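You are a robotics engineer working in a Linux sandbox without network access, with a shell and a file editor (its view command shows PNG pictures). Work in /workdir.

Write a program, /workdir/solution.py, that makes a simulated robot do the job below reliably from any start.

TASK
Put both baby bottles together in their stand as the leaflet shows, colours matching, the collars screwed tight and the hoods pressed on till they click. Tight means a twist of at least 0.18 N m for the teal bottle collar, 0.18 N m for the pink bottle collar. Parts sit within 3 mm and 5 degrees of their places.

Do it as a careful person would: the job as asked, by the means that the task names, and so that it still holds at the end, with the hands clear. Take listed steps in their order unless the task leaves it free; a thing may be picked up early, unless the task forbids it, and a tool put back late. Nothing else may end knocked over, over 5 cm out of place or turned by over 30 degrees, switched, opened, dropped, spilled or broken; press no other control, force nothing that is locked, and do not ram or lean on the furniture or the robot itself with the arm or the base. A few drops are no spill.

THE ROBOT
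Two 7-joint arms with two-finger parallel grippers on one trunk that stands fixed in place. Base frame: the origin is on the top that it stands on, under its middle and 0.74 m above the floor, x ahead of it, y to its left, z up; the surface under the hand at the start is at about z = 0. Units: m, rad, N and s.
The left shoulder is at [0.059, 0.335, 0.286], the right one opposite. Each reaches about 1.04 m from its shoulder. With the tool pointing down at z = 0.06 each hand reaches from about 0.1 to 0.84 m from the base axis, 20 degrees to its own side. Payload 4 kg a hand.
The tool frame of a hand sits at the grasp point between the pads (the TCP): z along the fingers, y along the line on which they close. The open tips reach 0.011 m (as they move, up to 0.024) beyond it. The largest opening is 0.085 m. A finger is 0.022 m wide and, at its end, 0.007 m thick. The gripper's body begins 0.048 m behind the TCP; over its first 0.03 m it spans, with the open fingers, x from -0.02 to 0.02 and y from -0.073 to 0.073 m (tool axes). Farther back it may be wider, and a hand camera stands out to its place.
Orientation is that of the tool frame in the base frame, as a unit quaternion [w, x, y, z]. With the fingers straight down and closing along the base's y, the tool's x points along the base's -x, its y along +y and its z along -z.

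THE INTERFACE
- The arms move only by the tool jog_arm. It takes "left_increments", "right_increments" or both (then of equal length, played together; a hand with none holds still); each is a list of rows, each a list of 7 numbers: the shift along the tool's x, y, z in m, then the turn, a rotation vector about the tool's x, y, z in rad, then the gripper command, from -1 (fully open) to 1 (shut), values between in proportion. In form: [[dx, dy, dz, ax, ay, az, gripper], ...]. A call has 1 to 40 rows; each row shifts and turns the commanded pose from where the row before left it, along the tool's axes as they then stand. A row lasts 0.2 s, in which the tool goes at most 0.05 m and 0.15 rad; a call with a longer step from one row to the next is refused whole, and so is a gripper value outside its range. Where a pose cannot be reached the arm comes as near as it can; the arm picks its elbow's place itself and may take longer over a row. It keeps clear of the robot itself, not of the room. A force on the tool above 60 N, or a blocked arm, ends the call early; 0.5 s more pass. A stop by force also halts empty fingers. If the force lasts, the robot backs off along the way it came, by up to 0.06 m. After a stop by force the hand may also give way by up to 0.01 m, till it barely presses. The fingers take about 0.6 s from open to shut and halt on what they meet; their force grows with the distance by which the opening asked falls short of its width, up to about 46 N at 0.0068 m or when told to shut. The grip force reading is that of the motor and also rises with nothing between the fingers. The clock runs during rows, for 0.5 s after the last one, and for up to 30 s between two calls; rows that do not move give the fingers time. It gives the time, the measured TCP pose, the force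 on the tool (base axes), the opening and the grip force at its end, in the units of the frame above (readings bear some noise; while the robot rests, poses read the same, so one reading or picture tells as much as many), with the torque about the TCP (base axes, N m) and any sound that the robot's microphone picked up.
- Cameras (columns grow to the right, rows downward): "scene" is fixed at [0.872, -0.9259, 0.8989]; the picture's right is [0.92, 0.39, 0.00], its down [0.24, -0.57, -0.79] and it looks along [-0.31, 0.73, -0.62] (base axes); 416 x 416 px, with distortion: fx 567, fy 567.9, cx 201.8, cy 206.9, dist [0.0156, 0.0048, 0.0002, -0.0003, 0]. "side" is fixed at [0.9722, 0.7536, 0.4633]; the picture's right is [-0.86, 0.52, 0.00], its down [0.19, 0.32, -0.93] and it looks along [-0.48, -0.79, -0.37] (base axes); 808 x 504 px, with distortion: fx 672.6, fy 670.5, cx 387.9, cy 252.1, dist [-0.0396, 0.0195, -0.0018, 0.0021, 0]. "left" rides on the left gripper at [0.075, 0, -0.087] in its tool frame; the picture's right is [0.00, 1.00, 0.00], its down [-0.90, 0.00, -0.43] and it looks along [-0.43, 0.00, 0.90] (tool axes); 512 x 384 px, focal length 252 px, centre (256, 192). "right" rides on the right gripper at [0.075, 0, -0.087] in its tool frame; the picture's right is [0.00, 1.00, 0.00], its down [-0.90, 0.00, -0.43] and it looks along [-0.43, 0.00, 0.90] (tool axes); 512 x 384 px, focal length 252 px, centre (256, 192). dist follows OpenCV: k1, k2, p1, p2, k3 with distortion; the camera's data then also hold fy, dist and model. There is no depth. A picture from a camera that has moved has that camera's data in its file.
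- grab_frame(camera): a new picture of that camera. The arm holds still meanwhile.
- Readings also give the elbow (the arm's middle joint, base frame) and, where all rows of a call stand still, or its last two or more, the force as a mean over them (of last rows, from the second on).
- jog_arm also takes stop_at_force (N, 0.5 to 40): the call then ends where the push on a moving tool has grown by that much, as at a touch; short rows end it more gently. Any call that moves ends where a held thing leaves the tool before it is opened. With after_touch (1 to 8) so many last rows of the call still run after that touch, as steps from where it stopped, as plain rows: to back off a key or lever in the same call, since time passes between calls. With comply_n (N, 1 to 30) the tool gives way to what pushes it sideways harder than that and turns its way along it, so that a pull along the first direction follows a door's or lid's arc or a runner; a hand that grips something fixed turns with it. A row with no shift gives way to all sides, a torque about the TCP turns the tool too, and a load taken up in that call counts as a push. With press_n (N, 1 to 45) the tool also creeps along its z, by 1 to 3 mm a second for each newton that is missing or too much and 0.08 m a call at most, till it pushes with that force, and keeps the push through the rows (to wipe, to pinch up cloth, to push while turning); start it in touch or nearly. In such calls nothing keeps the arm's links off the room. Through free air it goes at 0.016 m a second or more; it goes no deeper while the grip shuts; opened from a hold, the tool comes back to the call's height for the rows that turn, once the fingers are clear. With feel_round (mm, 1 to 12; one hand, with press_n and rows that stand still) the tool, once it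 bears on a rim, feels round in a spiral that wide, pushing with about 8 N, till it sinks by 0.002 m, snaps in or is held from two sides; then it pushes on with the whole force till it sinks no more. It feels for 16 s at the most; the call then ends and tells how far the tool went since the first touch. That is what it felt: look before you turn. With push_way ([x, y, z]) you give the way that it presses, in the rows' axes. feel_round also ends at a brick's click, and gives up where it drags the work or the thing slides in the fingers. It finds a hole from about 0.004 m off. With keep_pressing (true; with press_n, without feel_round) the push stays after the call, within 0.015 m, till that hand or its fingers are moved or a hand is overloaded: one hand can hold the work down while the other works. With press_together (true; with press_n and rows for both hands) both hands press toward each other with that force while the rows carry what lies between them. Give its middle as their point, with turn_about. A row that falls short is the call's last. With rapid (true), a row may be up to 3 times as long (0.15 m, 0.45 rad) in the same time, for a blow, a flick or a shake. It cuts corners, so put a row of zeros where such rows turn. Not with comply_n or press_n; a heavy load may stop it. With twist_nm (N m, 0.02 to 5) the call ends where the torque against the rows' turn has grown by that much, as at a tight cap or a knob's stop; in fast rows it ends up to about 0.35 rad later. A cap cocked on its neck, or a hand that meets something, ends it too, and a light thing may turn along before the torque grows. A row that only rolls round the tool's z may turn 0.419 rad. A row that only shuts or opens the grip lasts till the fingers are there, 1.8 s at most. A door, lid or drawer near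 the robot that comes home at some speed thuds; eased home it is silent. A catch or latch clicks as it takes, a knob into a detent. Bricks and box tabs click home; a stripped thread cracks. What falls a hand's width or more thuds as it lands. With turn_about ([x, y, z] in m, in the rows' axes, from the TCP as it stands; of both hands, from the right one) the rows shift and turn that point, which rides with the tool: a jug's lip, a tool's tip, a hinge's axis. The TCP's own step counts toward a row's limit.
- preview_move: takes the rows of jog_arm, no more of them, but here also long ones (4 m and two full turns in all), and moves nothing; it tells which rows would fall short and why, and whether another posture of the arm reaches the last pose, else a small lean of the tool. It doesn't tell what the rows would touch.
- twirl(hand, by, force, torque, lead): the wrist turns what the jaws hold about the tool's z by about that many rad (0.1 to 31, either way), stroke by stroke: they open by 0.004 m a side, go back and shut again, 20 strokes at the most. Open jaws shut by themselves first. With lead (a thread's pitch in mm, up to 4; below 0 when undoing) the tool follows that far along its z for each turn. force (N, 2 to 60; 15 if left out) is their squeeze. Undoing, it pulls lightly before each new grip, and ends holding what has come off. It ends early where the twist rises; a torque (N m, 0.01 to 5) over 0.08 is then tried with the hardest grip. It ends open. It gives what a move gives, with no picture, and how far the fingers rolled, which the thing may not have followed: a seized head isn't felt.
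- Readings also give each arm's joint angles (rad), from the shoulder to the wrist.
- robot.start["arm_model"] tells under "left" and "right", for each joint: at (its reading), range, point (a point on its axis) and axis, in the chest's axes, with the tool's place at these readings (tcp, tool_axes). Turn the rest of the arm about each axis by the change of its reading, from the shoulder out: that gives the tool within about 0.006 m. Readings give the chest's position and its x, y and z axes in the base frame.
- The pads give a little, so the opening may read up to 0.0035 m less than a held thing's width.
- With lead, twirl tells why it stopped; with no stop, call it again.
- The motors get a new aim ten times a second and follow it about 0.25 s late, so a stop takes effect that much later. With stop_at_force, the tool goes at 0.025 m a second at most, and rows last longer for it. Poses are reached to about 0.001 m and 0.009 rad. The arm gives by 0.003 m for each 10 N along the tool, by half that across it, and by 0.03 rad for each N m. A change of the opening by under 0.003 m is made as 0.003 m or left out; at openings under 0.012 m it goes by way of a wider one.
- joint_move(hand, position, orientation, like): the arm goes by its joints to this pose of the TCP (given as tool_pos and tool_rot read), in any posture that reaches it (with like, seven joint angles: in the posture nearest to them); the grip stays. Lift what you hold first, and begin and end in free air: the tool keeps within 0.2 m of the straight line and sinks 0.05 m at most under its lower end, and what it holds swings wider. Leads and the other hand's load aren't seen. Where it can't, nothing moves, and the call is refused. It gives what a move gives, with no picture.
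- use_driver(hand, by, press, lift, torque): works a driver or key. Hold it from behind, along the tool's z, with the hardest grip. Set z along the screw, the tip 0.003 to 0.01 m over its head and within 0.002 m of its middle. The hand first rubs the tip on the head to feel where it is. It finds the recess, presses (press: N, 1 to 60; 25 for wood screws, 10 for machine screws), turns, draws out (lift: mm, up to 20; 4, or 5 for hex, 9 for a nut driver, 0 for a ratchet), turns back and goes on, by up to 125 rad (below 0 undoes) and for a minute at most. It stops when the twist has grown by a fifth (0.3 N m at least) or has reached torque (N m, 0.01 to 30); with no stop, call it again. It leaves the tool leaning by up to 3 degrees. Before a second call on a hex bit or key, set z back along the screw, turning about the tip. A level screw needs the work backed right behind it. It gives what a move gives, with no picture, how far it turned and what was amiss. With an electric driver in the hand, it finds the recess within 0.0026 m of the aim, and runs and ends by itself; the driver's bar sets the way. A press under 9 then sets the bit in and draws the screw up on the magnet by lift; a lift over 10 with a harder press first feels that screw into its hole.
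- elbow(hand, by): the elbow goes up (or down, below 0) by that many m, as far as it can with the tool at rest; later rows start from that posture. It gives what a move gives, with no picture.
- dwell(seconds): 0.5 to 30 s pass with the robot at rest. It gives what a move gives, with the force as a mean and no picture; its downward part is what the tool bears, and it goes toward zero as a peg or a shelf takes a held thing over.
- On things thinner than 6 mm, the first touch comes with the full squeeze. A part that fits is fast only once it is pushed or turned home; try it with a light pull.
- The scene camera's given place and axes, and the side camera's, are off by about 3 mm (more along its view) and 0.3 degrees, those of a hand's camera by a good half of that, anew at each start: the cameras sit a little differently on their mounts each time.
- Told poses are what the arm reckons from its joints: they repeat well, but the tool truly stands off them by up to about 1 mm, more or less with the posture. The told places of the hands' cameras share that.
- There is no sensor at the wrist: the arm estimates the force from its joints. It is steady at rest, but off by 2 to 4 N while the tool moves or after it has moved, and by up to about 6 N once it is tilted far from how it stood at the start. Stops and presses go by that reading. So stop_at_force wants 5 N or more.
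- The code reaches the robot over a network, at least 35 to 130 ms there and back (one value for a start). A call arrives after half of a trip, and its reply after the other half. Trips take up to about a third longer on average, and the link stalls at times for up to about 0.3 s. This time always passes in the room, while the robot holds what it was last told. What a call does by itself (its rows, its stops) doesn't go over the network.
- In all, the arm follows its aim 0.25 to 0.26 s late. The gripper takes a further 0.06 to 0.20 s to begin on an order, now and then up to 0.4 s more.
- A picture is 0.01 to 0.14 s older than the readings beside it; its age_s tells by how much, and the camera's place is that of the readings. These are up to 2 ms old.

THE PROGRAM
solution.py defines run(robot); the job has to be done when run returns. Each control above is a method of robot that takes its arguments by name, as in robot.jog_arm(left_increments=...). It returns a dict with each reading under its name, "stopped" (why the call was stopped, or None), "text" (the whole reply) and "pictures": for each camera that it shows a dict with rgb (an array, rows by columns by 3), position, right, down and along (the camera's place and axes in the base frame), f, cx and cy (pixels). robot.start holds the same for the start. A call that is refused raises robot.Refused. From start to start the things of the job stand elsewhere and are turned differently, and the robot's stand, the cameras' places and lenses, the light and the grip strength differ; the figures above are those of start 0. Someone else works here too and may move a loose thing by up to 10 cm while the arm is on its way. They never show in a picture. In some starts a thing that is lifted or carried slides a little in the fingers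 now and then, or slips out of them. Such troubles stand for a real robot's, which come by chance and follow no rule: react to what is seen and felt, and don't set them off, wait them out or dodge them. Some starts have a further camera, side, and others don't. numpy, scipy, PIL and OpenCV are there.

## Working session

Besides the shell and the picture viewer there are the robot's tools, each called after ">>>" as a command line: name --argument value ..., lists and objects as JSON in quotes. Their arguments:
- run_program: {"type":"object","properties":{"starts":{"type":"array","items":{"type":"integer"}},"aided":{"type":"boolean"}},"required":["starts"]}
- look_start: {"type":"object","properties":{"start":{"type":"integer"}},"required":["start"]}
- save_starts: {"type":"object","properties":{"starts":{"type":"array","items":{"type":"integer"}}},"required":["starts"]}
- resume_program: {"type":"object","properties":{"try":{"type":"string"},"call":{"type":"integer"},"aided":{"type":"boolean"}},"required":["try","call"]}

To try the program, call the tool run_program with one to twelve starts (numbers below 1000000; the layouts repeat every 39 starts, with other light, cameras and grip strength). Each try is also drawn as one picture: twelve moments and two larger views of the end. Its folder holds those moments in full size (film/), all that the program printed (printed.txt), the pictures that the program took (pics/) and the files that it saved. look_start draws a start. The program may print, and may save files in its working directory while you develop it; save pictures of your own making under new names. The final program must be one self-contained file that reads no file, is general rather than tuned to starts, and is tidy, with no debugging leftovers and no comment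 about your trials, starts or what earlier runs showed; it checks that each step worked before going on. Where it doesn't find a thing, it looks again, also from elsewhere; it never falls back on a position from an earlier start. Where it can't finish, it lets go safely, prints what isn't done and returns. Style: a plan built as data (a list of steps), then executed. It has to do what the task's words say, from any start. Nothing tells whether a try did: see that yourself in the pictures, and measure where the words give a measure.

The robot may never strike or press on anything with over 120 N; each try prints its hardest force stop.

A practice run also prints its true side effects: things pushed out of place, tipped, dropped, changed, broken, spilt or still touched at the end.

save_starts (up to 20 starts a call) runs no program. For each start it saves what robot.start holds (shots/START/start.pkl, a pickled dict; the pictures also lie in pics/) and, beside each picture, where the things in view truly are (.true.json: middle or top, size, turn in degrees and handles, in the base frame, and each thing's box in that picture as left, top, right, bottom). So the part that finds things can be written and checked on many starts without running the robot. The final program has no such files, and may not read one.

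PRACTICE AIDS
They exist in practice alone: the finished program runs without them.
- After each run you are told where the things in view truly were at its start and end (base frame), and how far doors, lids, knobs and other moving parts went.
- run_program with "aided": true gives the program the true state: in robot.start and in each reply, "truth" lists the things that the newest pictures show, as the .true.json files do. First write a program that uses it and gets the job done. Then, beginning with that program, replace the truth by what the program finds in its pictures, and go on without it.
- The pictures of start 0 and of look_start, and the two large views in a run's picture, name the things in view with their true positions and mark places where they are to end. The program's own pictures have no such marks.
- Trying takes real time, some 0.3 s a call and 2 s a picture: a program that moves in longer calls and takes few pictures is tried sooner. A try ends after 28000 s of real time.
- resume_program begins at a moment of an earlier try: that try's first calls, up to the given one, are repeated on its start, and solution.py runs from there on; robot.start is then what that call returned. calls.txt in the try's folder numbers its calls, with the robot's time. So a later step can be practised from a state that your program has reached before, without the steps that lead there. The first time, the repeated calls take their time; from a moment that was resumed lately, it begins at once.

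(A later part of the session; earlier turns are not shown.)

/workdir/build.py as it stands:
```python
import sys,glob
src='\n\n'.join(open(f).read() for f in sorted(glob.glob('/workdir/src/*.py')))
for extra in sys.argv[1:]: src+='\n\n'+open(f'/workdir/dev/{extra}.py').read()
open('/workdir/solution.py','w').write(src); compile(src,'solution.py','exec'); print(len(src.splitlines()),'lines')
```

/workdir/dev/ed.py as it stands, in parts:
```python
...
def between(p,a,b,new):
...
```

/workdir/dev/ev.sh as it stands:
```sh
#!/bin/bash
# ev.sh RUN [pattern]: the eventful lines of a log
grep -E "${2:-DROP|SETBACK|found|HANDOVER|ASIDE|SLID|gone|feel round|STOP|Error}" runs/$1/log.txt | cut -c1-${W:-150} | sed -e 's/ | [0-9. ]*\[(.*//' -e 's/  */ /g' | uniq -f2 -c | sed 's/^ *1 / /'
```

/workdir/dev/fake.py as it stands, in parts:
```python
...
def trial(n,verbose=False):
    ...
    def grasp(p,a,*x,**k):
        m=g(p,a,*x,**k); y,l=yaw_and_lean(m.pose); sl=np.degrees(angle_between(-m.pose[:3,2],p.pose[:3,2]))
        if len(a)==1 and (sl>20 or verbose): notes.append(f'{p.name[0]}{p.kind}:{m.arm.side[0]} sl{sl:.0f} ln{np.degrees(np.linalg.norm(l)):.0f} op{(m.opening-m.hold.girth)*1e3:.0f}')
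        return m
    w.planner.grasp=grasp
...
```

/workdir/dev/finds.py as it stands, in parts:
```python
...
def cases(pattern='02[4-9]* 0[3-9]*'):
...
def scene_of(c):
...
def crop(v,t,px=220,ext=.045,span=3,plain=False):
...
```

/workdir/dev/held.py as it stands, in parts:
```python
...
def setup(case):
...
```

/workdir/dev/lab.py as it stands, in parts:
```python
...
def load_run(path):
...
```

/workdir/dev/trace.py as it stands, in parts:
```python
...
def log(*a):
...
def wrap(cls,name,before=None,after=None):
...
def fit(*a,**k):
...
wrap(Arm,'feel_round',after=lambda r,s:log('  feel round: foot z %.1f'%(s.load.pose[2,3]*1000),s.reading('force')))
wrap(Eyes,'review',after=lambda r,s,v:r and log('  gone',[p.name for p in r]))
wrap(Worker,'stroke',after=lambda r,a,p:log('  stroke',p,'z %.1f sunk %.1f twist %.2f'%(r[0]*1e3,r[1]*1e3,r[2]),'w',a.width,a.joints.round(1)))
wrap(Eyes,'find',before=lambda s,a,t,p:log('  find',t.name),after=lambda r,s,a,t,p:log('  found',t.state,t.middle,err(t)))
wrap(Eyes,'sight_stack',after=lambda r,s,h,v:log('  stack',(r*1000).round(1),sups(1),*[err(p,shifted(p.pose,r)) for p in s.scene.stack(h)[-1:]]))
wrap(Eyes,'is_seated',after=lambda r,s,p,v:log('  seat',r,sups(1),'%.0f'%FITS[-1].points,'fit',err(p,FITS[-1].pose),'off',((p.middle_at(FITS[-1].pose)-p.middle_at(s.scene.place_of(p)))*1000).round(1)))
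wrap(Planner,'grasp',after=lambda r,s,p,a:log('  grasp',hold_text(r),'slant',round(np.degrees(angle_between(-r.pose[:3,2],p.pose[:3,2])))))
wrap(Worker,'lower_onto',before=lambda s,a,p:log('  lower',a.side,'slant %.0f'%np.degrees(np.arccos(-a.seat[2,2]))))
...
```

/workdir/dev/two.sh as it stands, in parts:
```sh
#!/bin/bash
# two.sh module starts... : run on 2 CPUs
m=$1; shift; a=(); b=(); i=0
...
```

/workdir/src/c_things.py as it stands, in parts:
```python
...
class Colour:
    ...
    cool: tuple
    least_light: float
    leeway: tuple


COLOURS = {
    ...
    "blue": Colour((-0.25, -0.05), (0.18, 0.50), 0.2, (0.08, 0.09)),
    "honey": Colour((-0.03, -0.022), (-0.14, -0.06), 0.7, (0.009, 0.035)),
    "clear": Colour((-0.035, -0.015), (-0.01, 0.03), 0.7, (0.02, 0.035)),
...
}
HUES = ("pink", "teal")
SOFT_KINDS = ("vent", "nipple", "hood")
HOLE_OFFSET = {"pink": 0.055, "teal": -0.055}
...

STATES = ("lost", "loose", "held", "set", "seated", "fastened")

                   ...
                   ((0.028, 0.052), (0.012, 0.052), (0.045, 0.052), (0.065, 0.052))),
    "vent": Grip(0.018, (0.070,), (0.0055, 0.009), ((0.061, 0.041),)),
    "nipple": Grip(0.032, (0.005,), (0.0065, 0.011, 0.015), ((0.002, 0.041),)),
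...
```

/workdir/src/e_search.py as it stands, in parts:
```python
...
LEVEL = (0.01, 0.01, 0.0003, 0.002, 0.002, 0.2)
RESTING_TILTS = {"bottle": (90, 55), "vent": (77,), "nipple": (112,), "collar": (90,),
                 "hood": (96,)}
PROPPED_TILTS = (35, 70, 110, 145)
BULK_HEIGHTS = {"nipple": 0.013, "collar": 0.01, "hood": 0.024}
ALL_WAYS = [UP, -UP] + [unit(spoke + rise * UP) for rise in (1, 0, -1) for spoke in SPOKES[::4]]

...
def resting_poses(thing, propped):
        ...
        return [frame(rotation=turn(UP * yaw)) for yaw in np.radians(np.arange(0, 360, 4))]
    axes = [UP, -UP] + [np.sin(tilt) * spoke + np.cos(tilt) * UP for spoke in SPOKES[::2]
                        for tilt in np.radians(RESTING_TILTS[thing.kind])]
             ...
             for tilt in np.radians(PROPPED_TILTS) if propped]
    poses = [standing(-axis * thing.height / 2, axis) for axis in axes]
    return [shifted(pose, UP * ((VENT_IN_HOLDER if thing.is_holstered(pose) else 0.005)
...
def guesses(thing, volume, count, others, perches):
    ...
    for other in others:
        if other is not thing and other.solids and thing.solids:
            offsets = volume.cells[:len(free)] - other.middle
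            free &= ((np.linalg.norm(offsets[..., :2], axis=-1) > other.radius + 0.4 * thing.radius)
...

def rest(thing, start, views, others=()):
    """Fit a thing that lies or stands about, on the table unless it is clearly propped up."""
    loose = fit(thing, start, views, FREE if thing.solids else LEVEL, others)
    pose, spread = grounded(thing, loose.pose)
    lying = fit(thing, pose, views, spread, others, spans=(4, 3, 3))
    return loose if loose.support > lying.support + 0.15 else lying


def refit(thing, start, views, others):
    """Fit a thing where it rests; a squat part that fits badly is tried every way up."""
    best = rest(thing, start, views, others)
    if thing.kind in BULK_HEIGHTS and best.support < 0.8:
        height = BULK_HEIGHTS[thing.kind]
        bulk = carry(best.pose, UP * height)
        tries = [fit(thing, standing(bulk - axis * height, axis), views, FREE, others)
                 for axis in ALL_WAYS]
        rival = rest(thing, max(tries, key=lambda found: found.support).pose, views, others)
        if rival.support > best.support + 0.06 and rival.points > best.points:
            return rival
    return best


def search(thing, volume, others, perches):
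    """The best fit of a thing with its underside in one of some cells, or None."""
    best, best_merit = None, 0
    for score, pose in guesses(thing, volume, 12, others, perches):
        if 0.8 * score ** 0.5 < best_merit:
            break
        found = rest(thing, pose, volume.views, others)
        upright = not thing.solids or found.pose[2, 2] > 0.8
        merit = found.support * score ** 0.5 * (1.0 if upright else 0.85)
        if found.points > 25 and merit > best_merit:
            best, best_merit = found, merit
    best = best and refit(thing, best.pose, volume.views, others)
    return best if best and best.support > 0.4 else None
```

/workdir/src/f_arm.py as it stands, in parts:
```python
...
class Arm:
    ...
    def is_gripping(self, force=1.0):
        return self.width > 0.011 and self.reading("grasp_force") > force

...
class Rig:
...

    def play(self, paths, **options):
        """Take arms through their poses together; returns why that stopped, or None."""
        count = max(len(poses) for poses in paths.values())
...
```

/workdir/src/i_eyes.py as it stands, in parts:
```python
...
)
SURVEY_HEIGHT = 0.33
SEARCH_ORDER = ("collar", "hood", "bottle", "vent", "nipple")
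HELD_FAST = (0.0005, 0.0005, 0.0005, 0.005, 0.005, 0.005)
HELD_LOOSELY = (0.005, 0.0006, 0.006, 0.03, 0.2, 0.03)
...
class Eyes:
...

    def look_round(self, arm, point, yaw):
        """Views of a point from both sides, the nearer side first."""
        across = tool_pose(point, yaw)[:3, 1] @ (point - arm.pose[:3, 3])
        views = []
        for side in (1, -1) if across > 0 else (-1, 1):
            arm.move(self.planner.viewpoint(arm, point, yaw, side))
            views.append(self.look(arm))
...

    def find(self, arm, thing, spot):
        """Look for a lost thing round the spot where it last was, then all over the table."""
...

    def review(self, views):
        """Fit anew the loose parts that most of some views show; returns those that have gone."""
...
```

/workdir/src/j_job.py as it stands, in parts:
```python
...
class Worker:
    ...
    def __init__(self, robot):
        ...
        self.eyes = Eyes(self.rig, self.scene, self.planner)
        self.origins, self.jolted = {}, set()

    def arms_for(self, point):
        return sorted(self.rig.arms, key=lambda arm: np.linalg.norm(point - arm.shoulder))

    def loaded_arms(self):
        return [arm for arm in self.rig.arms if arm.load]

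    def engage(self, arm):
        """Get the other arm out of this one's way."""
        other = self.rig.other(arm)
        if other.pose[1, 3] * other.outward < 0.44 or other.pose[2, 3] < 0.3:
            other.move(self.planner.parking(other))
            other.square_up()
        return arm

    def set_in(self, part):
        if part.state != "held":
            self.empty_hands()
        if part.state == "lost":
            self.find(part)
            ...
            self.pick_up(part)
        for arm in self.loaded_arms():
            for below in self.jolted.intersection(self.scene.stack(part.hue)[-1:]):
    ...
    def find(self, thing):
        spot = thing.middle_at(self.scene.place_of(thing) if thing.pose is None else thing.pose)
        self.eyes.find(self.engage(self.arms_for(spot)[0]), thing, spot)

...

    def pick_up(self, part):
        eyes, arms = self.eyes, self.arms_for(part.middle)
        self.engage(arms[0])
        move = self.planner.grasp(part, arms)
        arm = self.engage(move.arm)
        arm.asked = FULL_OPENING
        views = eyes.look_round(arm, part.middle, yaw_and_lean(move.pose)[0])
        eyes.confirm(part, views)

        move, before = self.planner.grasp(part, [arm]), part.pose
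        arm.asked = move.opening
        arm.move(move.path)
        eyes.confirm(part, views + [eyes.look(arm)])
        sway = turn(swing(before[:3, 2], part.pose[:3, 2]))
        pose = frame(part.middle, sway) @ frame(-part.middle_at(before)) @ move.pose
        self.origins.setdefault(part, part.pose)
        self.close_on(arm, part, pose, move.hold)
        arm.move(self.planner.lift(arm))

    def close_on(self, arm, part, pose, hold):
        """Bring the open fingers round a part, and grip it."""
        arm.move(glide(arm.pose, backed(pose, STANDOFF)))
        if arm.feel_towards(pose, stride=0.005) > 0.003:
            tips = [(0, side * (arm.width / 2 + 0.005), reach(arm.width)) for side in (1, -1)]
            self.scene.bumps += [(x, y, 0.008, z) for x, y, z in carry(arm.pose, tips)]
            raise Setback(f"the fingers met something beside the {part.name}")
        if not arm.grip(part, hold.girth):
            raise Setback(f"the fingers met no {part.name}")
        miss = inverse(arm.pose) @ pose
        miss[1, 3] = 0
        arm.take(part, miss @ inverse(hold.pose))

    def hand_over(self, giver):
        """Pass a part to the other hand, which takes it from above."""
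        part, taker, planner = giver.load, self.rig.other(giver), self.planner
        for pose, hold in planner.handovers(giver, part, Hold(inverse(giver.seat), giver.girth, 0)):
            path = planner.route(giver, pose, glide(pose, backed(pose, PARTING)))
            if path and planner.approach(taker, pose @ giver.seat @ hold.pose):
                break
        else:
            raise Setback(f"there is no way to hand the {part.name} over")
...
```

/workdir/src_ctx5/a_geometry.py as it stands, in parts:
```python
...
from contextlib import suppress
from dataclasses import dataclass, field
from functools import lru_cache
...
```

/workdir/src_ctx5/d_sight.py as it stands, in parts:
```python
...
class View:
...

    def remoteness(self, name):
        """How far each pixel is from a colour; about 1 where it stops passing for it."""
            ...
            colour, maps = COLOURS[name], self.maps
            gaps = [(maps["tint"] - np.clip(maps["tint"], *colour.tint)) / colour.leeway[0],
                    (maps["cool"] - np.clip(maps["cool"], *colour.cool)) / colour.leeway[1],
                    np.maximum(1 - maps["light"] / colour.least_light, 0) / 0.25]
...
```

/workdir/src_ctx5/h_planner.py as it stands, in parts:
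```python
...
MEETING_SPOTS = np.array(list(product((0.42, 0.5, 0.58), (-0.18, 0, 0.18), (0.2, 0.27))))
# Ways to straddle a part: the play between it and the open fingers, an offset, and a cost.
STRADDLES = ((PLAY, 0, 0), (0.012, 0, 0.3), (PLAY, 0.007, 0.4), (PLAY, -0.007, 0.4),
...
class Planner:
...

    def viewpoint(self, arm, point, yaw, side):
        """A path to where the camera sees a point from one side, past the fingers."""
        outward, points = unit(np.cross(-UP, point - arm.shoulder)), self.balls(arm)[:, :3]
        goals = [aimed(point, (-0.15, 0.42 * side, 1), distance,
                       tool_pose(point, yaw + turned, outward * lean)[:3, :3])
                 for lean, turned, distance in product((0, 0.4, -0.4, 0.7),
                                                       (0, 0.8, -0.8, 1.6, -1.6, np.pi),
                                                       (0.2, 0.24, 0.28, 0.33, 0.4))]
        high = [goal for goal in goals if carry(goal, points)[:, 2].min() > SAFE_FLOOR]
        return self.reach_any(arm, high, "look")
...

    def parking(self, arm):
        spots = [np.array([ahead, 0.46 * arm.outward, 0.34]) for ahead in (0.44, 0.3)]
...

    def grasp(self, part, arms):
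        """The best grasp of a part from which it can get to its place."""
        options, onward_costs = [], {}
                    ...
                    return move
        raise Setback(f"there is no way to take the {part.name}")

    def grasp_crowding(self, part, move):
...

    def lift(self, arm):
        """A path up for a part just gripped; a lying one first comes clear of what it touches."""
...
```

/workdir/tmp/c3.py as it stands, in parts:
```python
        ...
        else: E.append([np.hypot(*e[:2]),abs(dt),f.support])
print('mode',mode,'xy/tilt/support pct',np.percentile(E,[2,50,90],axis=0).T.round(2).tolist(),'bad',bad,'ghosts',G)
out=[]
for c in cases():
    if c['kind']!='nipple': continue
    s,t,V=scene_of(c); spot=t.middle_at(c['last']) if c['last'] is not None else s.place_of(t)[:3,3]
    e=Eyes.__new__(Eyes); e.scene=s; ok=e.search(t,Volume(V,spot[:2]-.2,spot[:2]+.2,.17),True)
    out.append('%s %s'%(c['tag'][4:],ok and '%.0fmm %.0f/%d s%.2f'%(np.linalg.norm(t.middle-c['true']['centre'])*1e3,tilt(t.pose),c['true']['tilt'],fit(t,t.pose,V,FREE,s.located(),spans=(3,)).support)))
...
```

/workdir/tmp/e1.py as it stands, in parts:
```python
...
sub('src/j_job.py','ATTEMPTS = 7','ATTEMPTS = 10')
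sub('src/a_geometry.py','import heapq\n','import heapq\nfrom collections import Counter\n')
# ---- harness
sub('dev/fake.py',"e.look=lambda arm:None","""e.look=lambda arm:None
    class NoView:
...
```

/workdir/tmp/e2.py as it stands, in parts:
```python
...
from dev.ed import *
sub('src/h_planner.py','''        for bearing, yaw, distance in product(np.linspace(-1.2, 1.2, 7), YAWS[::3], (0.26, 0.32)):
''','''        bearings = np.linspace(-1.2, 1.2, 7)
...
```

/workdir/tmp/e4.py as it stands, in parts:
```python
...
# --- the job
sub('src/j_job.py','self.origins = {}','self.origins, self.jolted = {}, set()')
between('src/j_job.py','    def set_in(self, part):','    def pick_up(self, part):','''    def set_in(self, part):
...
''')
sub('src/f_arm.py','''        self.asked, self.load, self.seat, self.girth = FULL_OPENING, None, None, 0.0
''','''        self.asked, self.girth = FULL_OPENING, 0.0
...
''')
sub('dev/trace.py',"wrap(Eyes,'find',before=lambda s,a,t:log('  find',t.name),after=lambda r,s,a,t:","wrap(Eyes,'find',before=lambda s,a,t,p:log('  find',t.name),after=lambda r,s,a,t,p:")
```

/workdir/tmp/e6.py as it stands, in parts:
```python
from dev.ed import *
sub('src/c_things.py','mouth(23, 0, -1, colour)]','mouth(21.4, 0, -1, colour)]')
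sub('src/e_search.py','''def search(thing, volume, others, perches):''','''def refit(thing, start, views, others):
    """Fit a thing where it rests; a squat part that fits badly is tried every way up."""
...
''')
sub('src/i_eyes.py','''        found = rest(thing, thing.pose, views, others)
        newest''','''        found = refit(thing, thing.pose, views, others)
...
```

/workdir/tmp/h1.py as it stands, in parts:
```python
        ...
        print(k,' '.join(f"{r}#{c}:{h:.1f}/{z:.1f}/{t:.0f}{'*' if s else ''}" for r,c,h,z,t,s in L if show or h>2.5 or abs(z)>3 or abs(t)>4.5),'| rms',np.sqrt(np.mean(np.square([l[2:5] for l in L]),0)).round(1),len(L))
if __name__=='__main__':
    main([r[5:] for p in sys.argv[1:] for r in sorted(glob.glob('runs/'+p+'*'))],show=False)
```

```bash
cd /workdir && cat > tmp/e7.py <<'EOF'
from dev.ed import *
sub('src/c_things.py','''    least_light: float
    leeway: tuple
''','''    least_light: float
    leeway: tuple
    woodlike: bool = False
''')
sub('src/c_things.py','Colour((-0.03, -0.022), (-0.14, -0.06), 0.7, (0.009, 0.035))','Colour((-0.05, -0.02), (-0.27, -0.06), 0.4, (0.009, 0.035), woodlike=True)')
sub('src/d_sight.py','''            gaps = [(maps["tint"] - np.clip(maps["tint"], *colour.tint)) / colour.leeway[0],
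''','''            tint = self.tint_against_wood() if colour.woodlike else maps["tint"]
            gaps = [(tint - np.clip(tint, *colour.tint)) / colour.leeway[0],
''')
sub('src/d_sight.py','''    def remoteness(self, name):''','''    def tint_against_wood(self):
        """The tint, less that of the wood round about when it is lit alike."""
        tint, cool, light = (self.maps[name] for name in ("tint", "cool", "light"))
        wood = (self.open > 0) & (cool < -0.045) & (np.abs(tint) < 0.06) & (light > 0.25)
        light = np.clip(light, 0.3, 2)
        terms = np.stack([np.ones_like(light), light, 1 / light, cool], axis=-1)
        rows, values, factors = terms[wood][::7], tint[wood][::7], np.zeros(4)
        for _ in range(4):
            weighted = rows.T / (1 + ((values - rows @ factors) / 0.008) ** 2) ** 2
            factors = np.linalg.solve(weighted @ rows + 1e-3 * np.eye(4), weighted @ values)
        excess = np.float32(tint - terms @ factors)
        plain = np.float32(wood & (np.abs(excess) < 0.012))
        return excess - cv2.blur(excess * plain, (61, 61)) / (cv2.blur(plain, (61, 61)) + 0.05)

    def remoteness(self, name):''')
between('src/e_search.py','def rest(thing, start','def search(thing','''def rest(thing, start, views, others=()):
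    """Fit a thing that lies or stands about, on the table unless it is clearly propped up."""
    loose = fit(thing, start, views, FREE if thing.solids else LEVEL, others)
    pose, spread = grounded(thing, loose.pose)
    lying = fit(thing, pose, views, spread, others, spans=(4, 3, 3))
    sunken = thing.solids and thing.lowest_at(loose.pose) < -0.004
    return loose if loose.support > lying.support + 0.15 and not sunken else lying


def credit(part, found):
    """A fit's support, less a doubt for a pose that the part can't keep by itself."""
    tilt = np.degrees(angle_between(found.pose[:3, 2], UP))
    lean = min(abs(tilt - steady) for steady in STEADY_TILTS[part.kind])
    aloft = part.lowest_at(found.pose) > BOARD_TOP + 0.005
    return found.support - 0.1 * aloft - np.interp(lean, (0, 28, 40), (0, 0.04, 0.12))


def refit(thing, start, views, others):
    """Fit a thing where it rests; a squat part that fits badly is tried every way up."""
    best = rest(thing, start, views, others)
    if thing.kind in BULK_HEIGHTS and credit(thing, best) < 0.78:
        height = BULK_HEIGHTS[thing.kind]
        bulk = carry(best.pose, UP * height)
        rivals = [rest(thing, standing(bulk - axis * height, axis), views, others)
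                  for axis in ALL_WAYS]
        rival = max(rivals, key=lambda found: credit(thing, found) * (found.points > 25))
        if credit(thing, rival) > credit(thing, best) + 0.04:
            return rival
    return best


''')
sub('src/e_search.py','''RESTING_TILTS = {"bottle": (90, 55), "vent": (77,), "nipple": (112,), "collar": (90,),
                 "hood": (96,)}
''','''STEADY_TILTS = {"bottle": (0, 55, 90, 180), "vent": (0, 77), "nipple": (0, 112),
                "collar": (0, 90, 180), "hood": (0, 92, 180)}
''')
between('src/e_search.py','    axes = [UP, -UP] + [np.sin','    poses = [standing','''    axes = [np.sin(tilt) * spoke + np.cos(tilt) * UP for tilt in np.radians(STEADY_TILTS[thing.kind])
            for spoke in SPOKES[::2 if np.sin(tilt) > 0.1 else len(SPOKES)]]
    axes += [np.sin(tilt) * spoke + np.cos(tilt) * UP for spoke in SPOKES[::4]
             for tilt in np.radians(PROPPED_TILTS) if propped]
''')
sub('src/e_search.py','''    best = best and refit(thing, best.pose, volume.views, others)
    return best if best and best.support > 0.4 else None
''','''    return best
''')
sub('src/e_search.py','if found.points > 25 and merit > best_merit:','if found.support > 0.35 and found.points > 25 and merit > best_merit:')
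between('src/i_eyes.py','    def find(self, arm, thing, spot):','    def review(self, views):','''    def find(self, thing, spot):
        """Look for a lost thing round the spot where it last was, then all over the table."""
        views = self.circle(spot * [1, 1, 0] + UP * 0.06, 0.27)
        if thing.solids and self.is_seated(thing, views):
            return
        nearby = Volume(views, spot[:2] - 0.22, spot[:2] + 0.22, 0.17)
        for gone in self.review(views):
            self.search(gone, nearby, fallen=True)
        self.scene.ghosts.clear()
        if self.track_down(thing, nearby):
            return
        for stations in SURVEYS:
            views = views + self.sweep(stations)
            if self.track_down(thing, Volume(views, top=0.17)):
                return
        raise Setback(f"the {thing.name} is nowhere to be seen")

    def track_down(self, thing, volume):
        """Take a close look at the likeliest places of a thing, till it is at one of them."""
        for _ in range(2):
            if thing.state == "loose" or self.search(thing, volume, fallen=True):
                found = refit(thing, thing.pose, self.circle(thing.middle), self.scene.located())
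                if found.support > 0.5:
                    self.scene.put(thing, found.pose)
                    return True
                self.scene.ghosts.append(replace(thing))
                thing.state = "lost"
        return False

''')
sub('src/i_eyes.py','''    def look_round(self, arm, point, yaw):
        """Views of a point from both sides, the nearer side first."""
''','''    def circle(self, point, distance=CLOSE):
        """Views of a point from four sides."""
        arm = self.planner.engage(self.rig.arms_for(point)[0])
        return [view for yaw in easy_yaw(arm, point) + np.array([-0.8, 0.8])
                for view in self.look_round(arm, point, yaw, distance)]

    def look_round(self, arm, point, yaw, distance=CLOSE):
        """Views of a point from both sides, the nearer side first."""
''')
sub('src/i_eyes.py','self.planner.viewpoint(arm, point, yaw, side))','self.planner.viewpoint(arm, point, yaw, side, distance))')
sub('src/i_eyes.py','SURVEY_HEIGHT = 0.33\n','SURVEY_HEIGHT = 0.33\nCLOSE = 0.2\n')
sub('src/h_planner.py','def viewpoint(self, arm, point, yaw, side):','def viewpoint(self, arm, point, yaw, side, nearest):')
sub('src/h_planner.py','''        goals = [aimed(point, (-0.15, 0.42 * side, 1), distance,
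                       tool_pose(point, yaw + turned, outward * lean)[:3, :3])
                 for lean, turned, distance in product((0, 0.4, -0.4, 0.7),
                                                       (0, 0.8, -0.8, 1.6, -1.6, np.pi),
                                                       (0.2, 0.24, 0.28, 0.33, 0.4))]
''','''        goals = [aimed(point, (-0.15, 0.42 * side, 1), nearest + farther,
                       tool_pose(point, yaw + turned, outward * lean)[:3, :3])
                 for lean, turned, farther in product((0, 0.4, -0.4, 0.7),
                                                      (0, 0.8, -0.8, 1.6, -1.6, np.pi),
                                                      (0, 0.04, 0.08, 0.13, 0.2))]
''')
sub('src/a_geometry.py','import dataclass, field','import dataclass, field, replace')
# engage / arms_for move to the planner and the rig
between('src/j_job.py','    def arms_for(self, point):','    def set_in(self, part):','')
sub('src/f_arm.py','''    def play(self, paths, **options):
        """Take arms''','''    def arms_for(self, point):
        return sorted(self.arms, key=lambda arm: np.linalg.norm(point - arm.shoulder))

    def loaded_arms(self):
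        return [arm for arm in self.arms if arm.load]

    def play(self, paths, **options):
        """Take arms''')
between('src/h_planner.py','    def parking(self, arm):','    def grasp(self, part','''    def engage(self, arm):
        """Get the other arm out of this one's way."""
        other = self.rig.other(arm)
        if other.pose[1, 3] * other.outward < 0.44 or other.pose[2, 3] < 0.3:
            spots = [np.array([ahead, 0.46 * other.outward, 0.34]) for ahead in (0.44, 0.3)]
            goals = [tool_pose(spot, easy_yaw(other, spot) + yaw)
                     for spot, yaw in product(spots, (0, 1, -1, 2, -2, np.pi))]
            other.move(self.reach_any(other, goals, "stand back"))
            other.square_up()
        return arm

''')
s=open('src/j_job.py').read().replace('self.arms_for','self.rig.arms_for').replace('self.loaded_arms','self.rig.loaded_arms'); open('src/j_job.py','w').write(s)
sub('src/j_job.py','self.eyes.find(self.engage(self.rig.arms_for(spot)[0]), thing, spot)','self.eyes.find(thing, spot)')
sub('src/j_job.py','''        self.origins, self.jolted''','''        self.engage = self.planner.engage
        self.origins, self.jolted''')
sub('dev/trace.py',"before=lambda s,a,t,p:log('  find',t.name),after=lambda r,s,a,t,p:","before=lambda s,t,p:log('  find',t.name),after=lambda r,s,t,p:")
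sub('dev/trace.py',"wrap(Eyes,'review'","wrap(Eyes,'track_down',after=lambda r,s,t,v:log('  track',r,len(s.scene.ghosts),'ghosts'))\nwrap(Eyes,'review'")
EOF
python3 -m tmp.e7; sed -i 's/^mode=int.*/mode=0/' tmp/c3.py; sed -i "s/ok=e.search(t,Volume(V,spot\[:2\]-.2,spot\[:2\]+.2,.17),True)/ok=e.search(t,Volume(V,spot[:2]-.2,spot[:2]+.2,.17),True); ok and s.put(t,refit(t,t.pose,V,s.located()).pose)/; s/if c\['kind'\]!='nipple': continue/pass/; s/'ghosts',G/'ghosts',[(a,float(b)) for a,b in G if b>.5]/" tmp/c3.py; timeout 570 python3 -m tmp.c3 | cut -c1-2500
```

```text
mode 0 xy/tilt/support pct [[0.15, 1.13, 2.03], [0.0, 0.01, 0.57], [0.69, 0.86, 0.91]] bad [(12, [-0.0, -1.0, -7.0], 6, np.float64(0.8)), (18, [-0.0, -11.0, 6.0], -11, np.float64(0.78))] ghosts [(20, 0.94)]
1010#32 2mm 88/89 s0.71; 1010#123 1mm 88/89 s0.75; 1010#182 10mm 71/67 s0.76; 1010#231 1mm 108/109 s0.84; 1010#290 0mm 0/0 s0.75; 1010#339 1mm 0/0 s0.79; 1010#390 1mm 0/0 s0.97; 1010#484 2mm 0/0 s0.85; 1010#507 2mm 16/15 s0.90; 1010#605 2mm 110/110 s0.91; 1010#704 1mm 88/88 s0.90; 1010#736 1mm 111/110 s0.81; 1010#825 1mm 91/90 s0.66; 1011#47 1mm 89/90 s0.70; 1011#106 1mm 98/98 s0.72; 1011#166 1mm 84/85 s0.91; 1011#225 2mm 76/77 s0.93; 1011#285 2mm 112/111 s0.72; 1011#345 2mm 0/0 s0.75; 1011#795 1mm 0/0 s0.98; 1011#905 1mm 0/0 s0.88; 1012#33 2mm 90/91 s0.64; 1012#94 3mm 89/91 s0.71; 1012#144 2mm 69/69 s0.73; 1012#195 2mm 83/85 s0.79; 1012#257 2mm 111/111 s0.71; 1012#331 1mm 111/111 s0.78; 1012#371 False; 1012#449 2mm 180/180 s0.84; 1012#595 False; 1012#705 False; 1012#816 False; 1013#34 2mm 90/91 s0.72; 1013#93 2mm 89/90 s0.73; 1013#152 1mm 76/77 s0.93; 1013#212 2mm 76/77 s0.80; 1013#275 2mm 111/112 s0.79
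```

```bash
cd /workdir && cat > tmp/f3.py <<'EOF'
from dev.finds import *
import _all as A
ims=[]
for c in cases():
    if c['tag'][4:] not in sys.argv[1:]: continue
    s,t,V=scene_of(c); spot=t.middle_at(c['last']); e=Eyes.__new__(Eyes); e.scene=s
    G=A.guesses
    def g(*a):
        r=G(*a); print(c['tag'],c['true']['centre'],c['true']['tilt'],'spot',spot)
        for sc,p in r[:6]:
            f=rest(t,p,V,s.located()); print('  %.2f'%sc,t.middle_at(p),round(tilt(p)),'-> %.2f %d'%(f.support,f.points),t.middle_at(f.pose),round(tilt(f.pose)))
        return r
    A.guesses=g; print(e.search(t,Volume(V,spot[:2]-.22,spot[:2]+.22,.17),True)); A.guesses=G
    t.pose=standing(np.array(c['true']['centre'])-UP*t.height/2); ims+=[crop(v,t,200,.06,plain=True) for v in V]
mont(ims,'tmp/m.png',4)
EOF
python3 -m tmp.f3 1012#371 1012#595
```

```text
024.1012#371 [0.326, 0.028, 0.012] 112 spot [ 0.421 -0.179  0.201]
  0.59 [0.331 0.026 0.024] 145 -> 0.77 43 [0.331 0.019 0.021] 155
  0.55 [0.336 0.011 0.031] 70 -> 0.46 28 [0.334 0.017 0.026] 102
  0.54 [0.336 0.011 0.046] 35 -> 0.33 20 [0.333 0.01  0.051] 39
  0.54 [0.336 0.016 0.024] 145 -> 0.74 42 [0.331 0.02  0.02 ] 154
  0.50 [ 0.531 -0.174  0.164] 0 -> 0.27 14 [ 0.539 -0.175  0.164] 18
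  0.48 [ 0.486 -0.054  0.086] 0 -> 0.15 9 [ 0.48  -0.051  0.085] 7
True
024.1012#595 [0.543, -0.167, 0.127] 159 spot [ 0.542 -0.169  0.139]
  0.35 [ 0.572 -0.154  0.122] 90 -> 0.15 59 [ 0.572 -0.154  0.118] 86
  0.31 [ 0.567 -0.144  0.122] 90 -> 0.11 40 [ 0.565 -0.143  0.119] 89
  0.30 [ 0.572 -0.174  0.128] 90 -> 0.12 47 [ 0.572 -0.178  0.125] 97
  0.29 [ 0.542 -0.169  0.147] 0 -> 0.31 155 [ 0.547 -0.166  0.138] 10
  0.27 [ 0.557 -0.209  0.033] 70 -> 0.04 10 [ 0.566 -0.207  0.037] 65
  0.27 [ 0.557 -0.084  0.032] 90 -> 0.14 17 [ 0.56  -0.079  0.028] 64
False
```

```bash
cd /workdir && cat > tmp/e8.py <<'EOF'
from dev.ed import *
sub('src/e_search.py','''        if other is not thing and other.solids and thing.solids:
''','''        if other is not thing and thing.solids and (other.kind == thing.kind or other.radius > 0.025):
''')
EOF
python3 -m tmp.e8; cat > dev/fall.py <<'EOF'
"""random landings: can the planner take the part?"""
from dev.fake import *
def landing(n,seed,kind=None):
    rng=np.random.default_rng(seed*100+n); r,w=setup(n); sc=w.scene
    order=[(k,h) for k in PROFILES for h in HUES]; i=int(rng.integers(10)) if kind is None else order.index((kind,HUES[rng.integers(2)]))
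    for key in order[:i]:
        p=sc.parts[key]; p.state='fastened' if key[0]=='collar' else 'seated'; p.pose=sc.place_of(p)
    t=sc.parts[order[i]]
    if t.pose is None: return None
    a,b=t.middle,sc.place_of(t)[:3,3]; w.origins[t]=t.pose
    boards=[x for x in survey_truth(n) if 'board' in x['name']]
    for _ in range(200):
        c=a+(b-a)*rng.uniform(0,.8)+rng.normal(0,.04,3); c[2]=0
        tl=np.radians(rng.choice({'bottle':[90],'vent':[77],'nipple':[112],'collar':[0,180,180,90],'hood':[0,92,92,180]}[t.kind])); az=rng.uniform(0,6.3)
        ax=np.array([np.sin(tl)*np.cos(az),np.sin(tl)*np.sin(az),np.cos(tl)]); pose=standing(c-ax*t.height/2,ax)
        on=any((np.abs((turn(-UP*np.radians(x['yaw']))@(c-x['centre']))[:2])<np.array(x['size'][:2])/2).all() for x in boards)
        pose=shifted(pose,UP*(.009*on-t.lowest_at(pose))); pts=np.vstack(t.solids)[::2]
        room=lambda p:sc.gap(carry(p,pts)*[1,1,0]+np.maximum(carry(p,pts)[:,2:],.002)*UP,t).min()
        ok=[p for p in [pose]+[shifted(pose,s*d) for d in np.arange(.004,.05,.004) for s in SPOKES[::3]] if room(p)>.001][:1] if room(pose)<.001 else [pose]
        if ok and sc.clutter_gap(t.middle_at(ok[0])[None])[0]>.03 and c[0]<.72: break
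    sc.put(t,ok[0]); return r,w,t
_ST={}
def survey_truth(n):
    f=f'/workdir/data/truth_{n}.pkl'
    if not os.path.exists(f): pickle.dump(survey(n)[1],open(f,'wb'))
    return pk(f)
if __name__=='__main__':
    for n in map(int,sys.argv[1:]):
        out=[]
        for kind in os.environ.get('K',' '.join(PROFILES)).split():
            L=landing(n,int(os.environ.get('SEED',0))*7+list(PROFILES).index(kind),kind)
            if not L: continue
            r,w,t=L; t0=time.time()
            try:
                arms=w.rig.arms_for(t.middle); w.engage(arms[0]); m=w.planner.grasp(t,arms); res='ok'
            except Setback as e:
                res='NO'
                if hasattr(w.planner,'nudge'):
                    for k in range(3):
                        try:
                            m,end=w.planner.nudge(t,arms); sc=w.scene; d=(end[:3,3]-m.pose[:3,3]); sc.put(t,shifted(t.pose,unit(d)*(np.linalg.norm(d)-.012))); res+='>'
                        except Setback: res+='stuck'; break
                        try: w.planner.grasp(t,arms); res+='freed'; break
                        except Setback: pass
            out.append(f'{kind}:{res}'+('(%.0fs)'%(time.time()-t0) if time.time()-t0>20 else ''))
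        print(n,*out,flush=True)
EOF
dev/two.sh dev.fall $(seq 0 38) > tmp/o.txt; wc -l tmp/o.txt; tr ' ' '\n' < tmp/o.txt | grep : | sed 's/(.*//' | sort | uniq -c; grep -o "([0-9]*s)" tmp/o.txt | tr '\n' ' '; grep NO tmp/o.txt | sed 's/[a-z]*:ok//g' | tr -s '\n ' ' '
```

```text
39 tmp/o.txt
     39 bottle:ok
     39 collar:ok
     39 hood:ok
      3 nipple:NO
     35 nipple:ok
      2 vent:NO
     37 vent:ok
4 vent:NO 12 nipple:NO 1 nipple:NO 29 vent:NO nipple:NO 
```

```bash
cd /workdir && grep -B6 -A5 "was blocked" runs/024_start1011/log.txt | cut -c1-170 | head -16; grep -E "^ *(29[6-9]|30[01])\b" runs/024_start1011/calls.txt | cut -c1-250; python3 - <<'EOF'
from dev.lab import *
R,view=load_run('024_start1011'); ims=[]
for r in R:
    if 294<r['call']<310: print(r['call'],r['side'],r['pose'][:3,3],np.degrees(yaw_and_lean(r['pose'])[0]).round(),np.degrees(yaw_and_lean(r['pose'])[1]).round(),r['other'][0][:3,3]); ims.append(view(r).rgb[:,:,::-1])
EOF
```

```text
 500.0 #293   seat False 0.01 2 fit err 112.9 -17.6 116.3 tilt 9/111 off [ 1.2 -1.1  0.3]
 500.0 #293   found loose [0.412 0.028 0.02 ] err 7.5 -1.6 8.3 tilt 150/111
 500.0 #293   grasp op 20 left yaw 159 lean 16 rows 7 slant 165
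 505.2 #297   confirm pink nipple 2 err 5.2 -1.8 6.1 tilt 138/111 0.41 0.35
 505.2 #297   grasp op 20 left yaw 162 lean 12 rows 3 slant 150
 507.2 #299   confirm pink nipple 3 err 0.4 -0.2 0.5 tilt 111/111 0.81 0.81
 507.2 #300    STOP stopped in row 5 (left hand): the arm was blocked (hand on something outside); the commanded pose is now the measured one
 509.2 #300 SETBACK stopped in row 5 (left hand): the arm was blocked (hand on something outside); the commanded pose is now the measured one | 0.83 0.81 0.81 [(0.0612, 0
 514.8 #305 SET_IN pink nipple loose
 514.8 #305   grasp op 20 left yaw 161 lean 10 rows 6 slant 120
 519.0 #309   confirm pink nipple 2 err 0.4 -0.3 0.9 tilt 111/111 0.81 0.83
 519.0 #309   grasp op 20 left yaw 162 lean 10 rows 3 slant 120
 521.0 #311   confirm pink nipple 3 err 0.4 -0.4 0.9 tilt 111/111 0.81 0.80
296 505.2 s jog_arm
297 505.4 s grab_frame
298 507.2 s jog_arm
299 507.3 s grab_frame
300 509.2 s jog_arm
301 510.1 s jog_arm
295 left [ 0.339 -0.043  0.153] 159.0 [-0.  0.  0.] [ 0.44 -0.46  0.34]
297 left [0.405 0.13  0.151] 159.0 [-0.  0.  0.] [ 0.44  -0.459  0.34 ]
299 left [0.382 0.036 0.101] 161.0 [ -3. -12.   0.] [ 0.44 -0.46  0.34]
307 left [ 0.336 -0.045  0.145] 161.0 [-0. -0.  0.] [ 0.44 -0.46  0.34]
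309 left [0.393 0.131 0.145] 161.0 [ 0. -0.  0.] [ 0.44  -0.459  0.34 ]
```

```bash
cd /workdir && cat > tmp/e9.py <<'EOF'
from dev.ed import *
sub('src/c_things.py','(0.0055, 0.009), ((0.061, 0.041),)),','(0.0055, 0.009), ((0.061, 0.041), (0.04, 0.0086))),')
sub('src/f_arm.py','return self.width > 0.011 and','return self.width > 0.004 and')
sub('src/h_planner.py','''        raise Setback(f"there is no way to take the {part.name}")
''','''        return None
''')
sub('src/h_planner.py','''"""The best grasp of a part from which it can get to its place."""''','''"""The best grasp of a part from which it can get to its place; or None."""''')
sub('src/h_planner.py','''    def lift(self, arm):''','''    def pushes(self, part):
        """Lines along which a fingertip pushes a part into the open: cost, start and end."""
        body, floor = carry(part.pose, np.vstack(part.solids)[::3]), part.lowest_at(part.pose)
        bulk = carry(part.pose, UP * BULK_HEIGHTS[part.kind]) * [1, 1, 0]
        for way, length in product(SPOKES[::2], (0.035, 0.065, 0.1)):
            rooms = [self.scene.gap(body + way * far + UP * 0.004, part).min()
                     for far in np.linspace(0, length, 6)]
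            goal = bulk + way * length
            if min(rooms) > min(rooms[0], 0.002) - 0.002 and self.scene.clutter_gap(goal) > 0.04:
                offsets = (body - bulk) @ np.c_[way, np.cross(UP, way)]
                behind = offsets[np.abs(offsets[:, 1]) < 0.02, 0].min() - 0.013
                tip = bulk + way * behind + UP * max(floor + 0.004, BOARD_TOP + 0.003)
                cramped = np.mean(self.scene.gap(goal + ELBOW_ROOM, part) < 0.012)
                yield 8 * cramped + 5 * length, tip - way * 0.008, tip + way * length

    def nudge(self, part, arms):
        """How to push a part that can't be gripped: a move to the start, and the end."""
        balls, options = hand_balls(0.0), []
        leans = [np.zeros(3), *SPOKES[::6] * 0.3, *SPOKES[::6] * 0.6]
        for (cost, start, end), arm, yaw, lean in product(self.pushes(part), arms, YAWS[::2], leans):
            pose = backed(tool_pose(start + UP * 0.01 * np.linalg.norm(lean), yaw, lean), reach(0.0))
            options.append((cost + strain(arm, pose), (arm, pose, shifted(pose, end - start))))
        for arm, pose, end in cheapest_first(options):
            above = shifted(pose, UP * STANDOFF)
            if (self.room([pose, end], balls[::5], without=part) > 0
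                    and self.room(glide(above, pose, stride=0.02), balls) > 0
                    and self.room(glide(pose, end, stride=0.02), balls, without=part) > 0):
                path = self.route(arm, above, through([above, pose, end, shifted(end, UP * LIFT)]))
                if path:
                    return Move(arm, pose, opening=0.0, path=path), end
        raise Setback(f"there is no way to get at the {part.name}")

    def lift(self, arm):''')
sub('src/h_planner.py','''# Ways to straddle''','''ELBOW_ROOM = np.vstack([circle(*ring) for ring in ((25, 20), (45, 25), (65, 60), (85, 100))])
# Ways to straddle''')
sub('src/e_search.py','''BULK_HEIGHTS = {"nipple": 0.013, "collar": 0.01, "hood": 0.024}
''','')
sub('src/c_things.py','''HUES = ("pink", "teal")
''','''BULK_HEIGHTS = {"bottle": 0.046, "vent": 0.065, "nipple": 0.013, "collar": 0.01, "hood": 0.024}
HUES = ("pink", "teal")
''')
sub('src/e_search.py','if thing.kind in BULK_HEIGHTS and credit','if 0 < thing.height < 0.06 and credit')
between('src/j_job.py','    def pick_up(self, part):','    def close_on(self','''    def pick_up(self, part):
        eyes, arms = self.eyes, self.rig.arms_for(part.middle)
        self.engage(arms[0])
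        move = self.plan_grasp(part, arms)
        arm = self.engage(move.arm)
        arm.asked = FULL_OPENING
        views = eyes.look_round(arm, part.middle, yaw_and_lean(move.pose)[0])
        eyes.confirm(part, views)
        for _ in range(3):
            move, before = self.plan_grasp(part, [arm]), part.pose
            arm.asked = move.opening
            arm.move(move.path)
            views.append(eyes.look(arm))
            eyes.confirm(part, views)
            sway, middle = swing(before[:3, 2], part.pose[:3, 2]), part.middle_at(before)
            if np.linalg.norm(sway) < 0.1 and np.linalg.norm(part.middle - middle) < 0.005:
                break
        else:
            raise Setback(f"the {part.name} can't be made out")
        pose = frame(part.middle, turn(sway)) @ frame(-middle) @ move.pose
        self.origins.setdefault(part, part.pose)
        self.close_on(arm, part, pose, move.hold)
        arm.move(self.planner.lift(arm))

    def plan_grasp(self, part, arms):
        """A way to grip a part; one that has fallen into a tight spot is pushed out of it."""
        move = self.planner.grasp(part, arms)
        if move:
            return move
        if part.is_holstered(part.pose):
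            raise Setback(f"there is no way to take the {part.name}")
        move, end = self.planner.nudge(part, arms[:1])
        arm, push = move.arm, end[:3, 3] - move.pose[:3, 3]
        arm.asked = move.opening
        arm.move(move.path)
        part.pose, part.state = shifted(part.pose, push), "lost"
        if arm.feel_towards(move.pose) < 0.004:
            arm.feel_towards(end)
        clear = shifted(arm.pose, UP * 0.004 - unit(push) * 0.006)
        arm.move(through([arm.pose, clear, shifted(clear, UP * LIFT)]))
        raise Setback(f"the {part.name} had to be pushed into the open")

''')
sub('dev/trace.py',"wrap(Planner,'grasp',after=lambda r,s,p,a:log(","wrap(Planner,'nudge',after=lambda r,s,p,a:log('  NUDGE',r[0].arm.side,r[0].pose[:3,3],r[1][:3,3],np.degrees(yaw_and_lean(r[1])[1])))\nwrap(Planner,'grasp',after=lambda r,s,p,a:r and log(")
sub('dev/trace.py',"'slant',round(","'girth',r.hold.girth,'slant',round(")
sub('dev/fake.py',"m=g(p,a,*x,**k); y,l","m=g(p,a,*x,**k)\n        if not m: return m\n        y,l")
between('dev/fall.py','            try:\n                arms=','            out.append(f','''            arms=w.rig.arms_for(t.middle); w.engage(arms[0]); m=w.planner.grasp(t,arms); res='ok' if m else 'NO'
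            if m and m.hold.girth<.01: res='tube'
            for k in range(3*(not m)):
                try: m,end=w.planner.nudge(t,arms[:1]); d=(end[:3,3]-m.pose[:3,3]); w.scene.put(t,shifted(t.pose,unit(d)*(np.linalg.norm(d)-.008))); res+='>'
                except Setback: res+='stuck'; break
                if w.planner.grasp(t,arms): res+='freed'; break
''')
sub('dev/ev.sh','|ASIDE|','|NUDGE|ASIDE|')
EOF
python3 -m tmp.e9; for s in 0 1; do SEED=$s K="vent nipple" dev/two.sh dev.fall $(seq 0 38) > tmp/o.txt; grep -i error tmp/o.txt | head -3; tr ' ' '\n' < tmp/o.txt | grep : | sed 's/(.*//' | sort | uniq -c | tr -s '\n ' ' '; grep -o "([0-9]*s)" tmp/o.txt | tr '\n' ' '; grep NO tmp/o.txt | sed 's/[a-z]*:ok//g' | tr -s '\n ' ' '; echo; done
```

```text
 3 nipple:NO>freed 35 nipple:ok 29 vent:ok 10 vent:tube 12 nipple:NO>freed 1 nipple:NO>freed 29 vent:tube nipple:NO>freed 
 8 nipple:NO>freed 1 nipple:NOstuck 30 nipple:ok 3 vent:NO>freed 1 vent:NOstuck 26 vent:ok 9 vent:tube 2 vent:tube nipple:NO>freed 18 vent:NO>freed 20 nipple:NO>freed 22 vent:NOstuck nipple:NO>freed 34 nipple:NO>freed 5 nipple:NO>freed 11 vent:NO>freed 13 nipple:NOstuck 19 nipple:NO>freed 23 nipple:NO>freed 31 vent:NO>freed nipple:NO>freed 
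```

```bash
cd /workdir && cat > tmp/k3.py <<'EOF'
from dev.fall import *
for n,kind in ((22,'vent'),(13,'nipple')):
    r,w,t=landing(n,7+list(PROFILES).index(kind),kind); sc=w.scene
    print(n,t.name,t.middle,t.pose[:3,2],'stand',carry(inverse(sc.stand.pose),t.middle),'leaflet',carry(inverse(sc.leaflet.pose),t.middle),[(p.name,round(float(p.gap(t.middle[None])[0]),3)) for p in sc.located() if p is not t and p.gap(t.middle[None])[0]<.06],[np.hypot(*(t.middle[:2]-h[:2])).round(3) for h in sc.holders.values()])
    P=list(w.planner.pushes(t)); print(len(P),[(round(c,1),unit(e-s)[:2].round(1).tolist(),round(float(sc.gap(s[None],t)[0]),3)) for c,s,e in sorted(P,key=lambda p:p[0])[::3]])
EOF
python3 -m tmp.k3
```

```text
22 teal vent [ 0.489 -0.231  0.023] [-0.752 -0.619  0.225] stand [-0.067  0.214  0.023] leaflet [ 0.263 -0.267  0.023] [('teal hood', -0.008)] [np.float64(0.514), np.float64(0.099)]
12 [(np.float64(0.3), [-0.8, 0.6], 0.011), (np.float64(0.5), [-0.2, 1.0], 0.018), (np.float64(0.5), [-0.9, 0.3], -0.003), (np.float64(1.0), [-0.9, 0.3], -0.003)]
13 pink nipple [ 0.469 -0.005  0.012] [ 0.791 -0.483 -0.375] stand [ 0.072 -0.069  0.012] leaflet [0.255 0.014 0.012] [('pink bottle', 0.045), ('pink hood', 0.052)] [np.float64(0.197), np.float64(0.43)]
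22 [(np.float64(0.3), [0.9, 0.3], 0.001), (np.float64(0.5), [0.8, 0.6], -0.014), (np.float64(0.5), [0.8, 0.6], -0.014), (np.float64(0.7), [0.9, -0.3], 0.014), (np.float64(0.9), [0.5, 0.9], -0.017), (np.float64(1.2), [0.9, -0.3], 0.014), (np.float64(1.8), [-0.2, 1.0], -0.003), (np.float64(2.8), [0.8, -0.6], 0.005)]
```

```bash
cd /workdir && python3 build.py trace butter && dev/two.sh dev.fake 4 10 | sort -n
```

```text
2245 lines
4 t382 cpu16 pbottle:l sl56 ln5 op20; bottle hz0.2 m0.15
10 t408 cpu17 pbottle:l sl90 ln7 op20; HANDOVER sl0 hz0.0 ln46/44; phood:l sl24 ln10 op20
```

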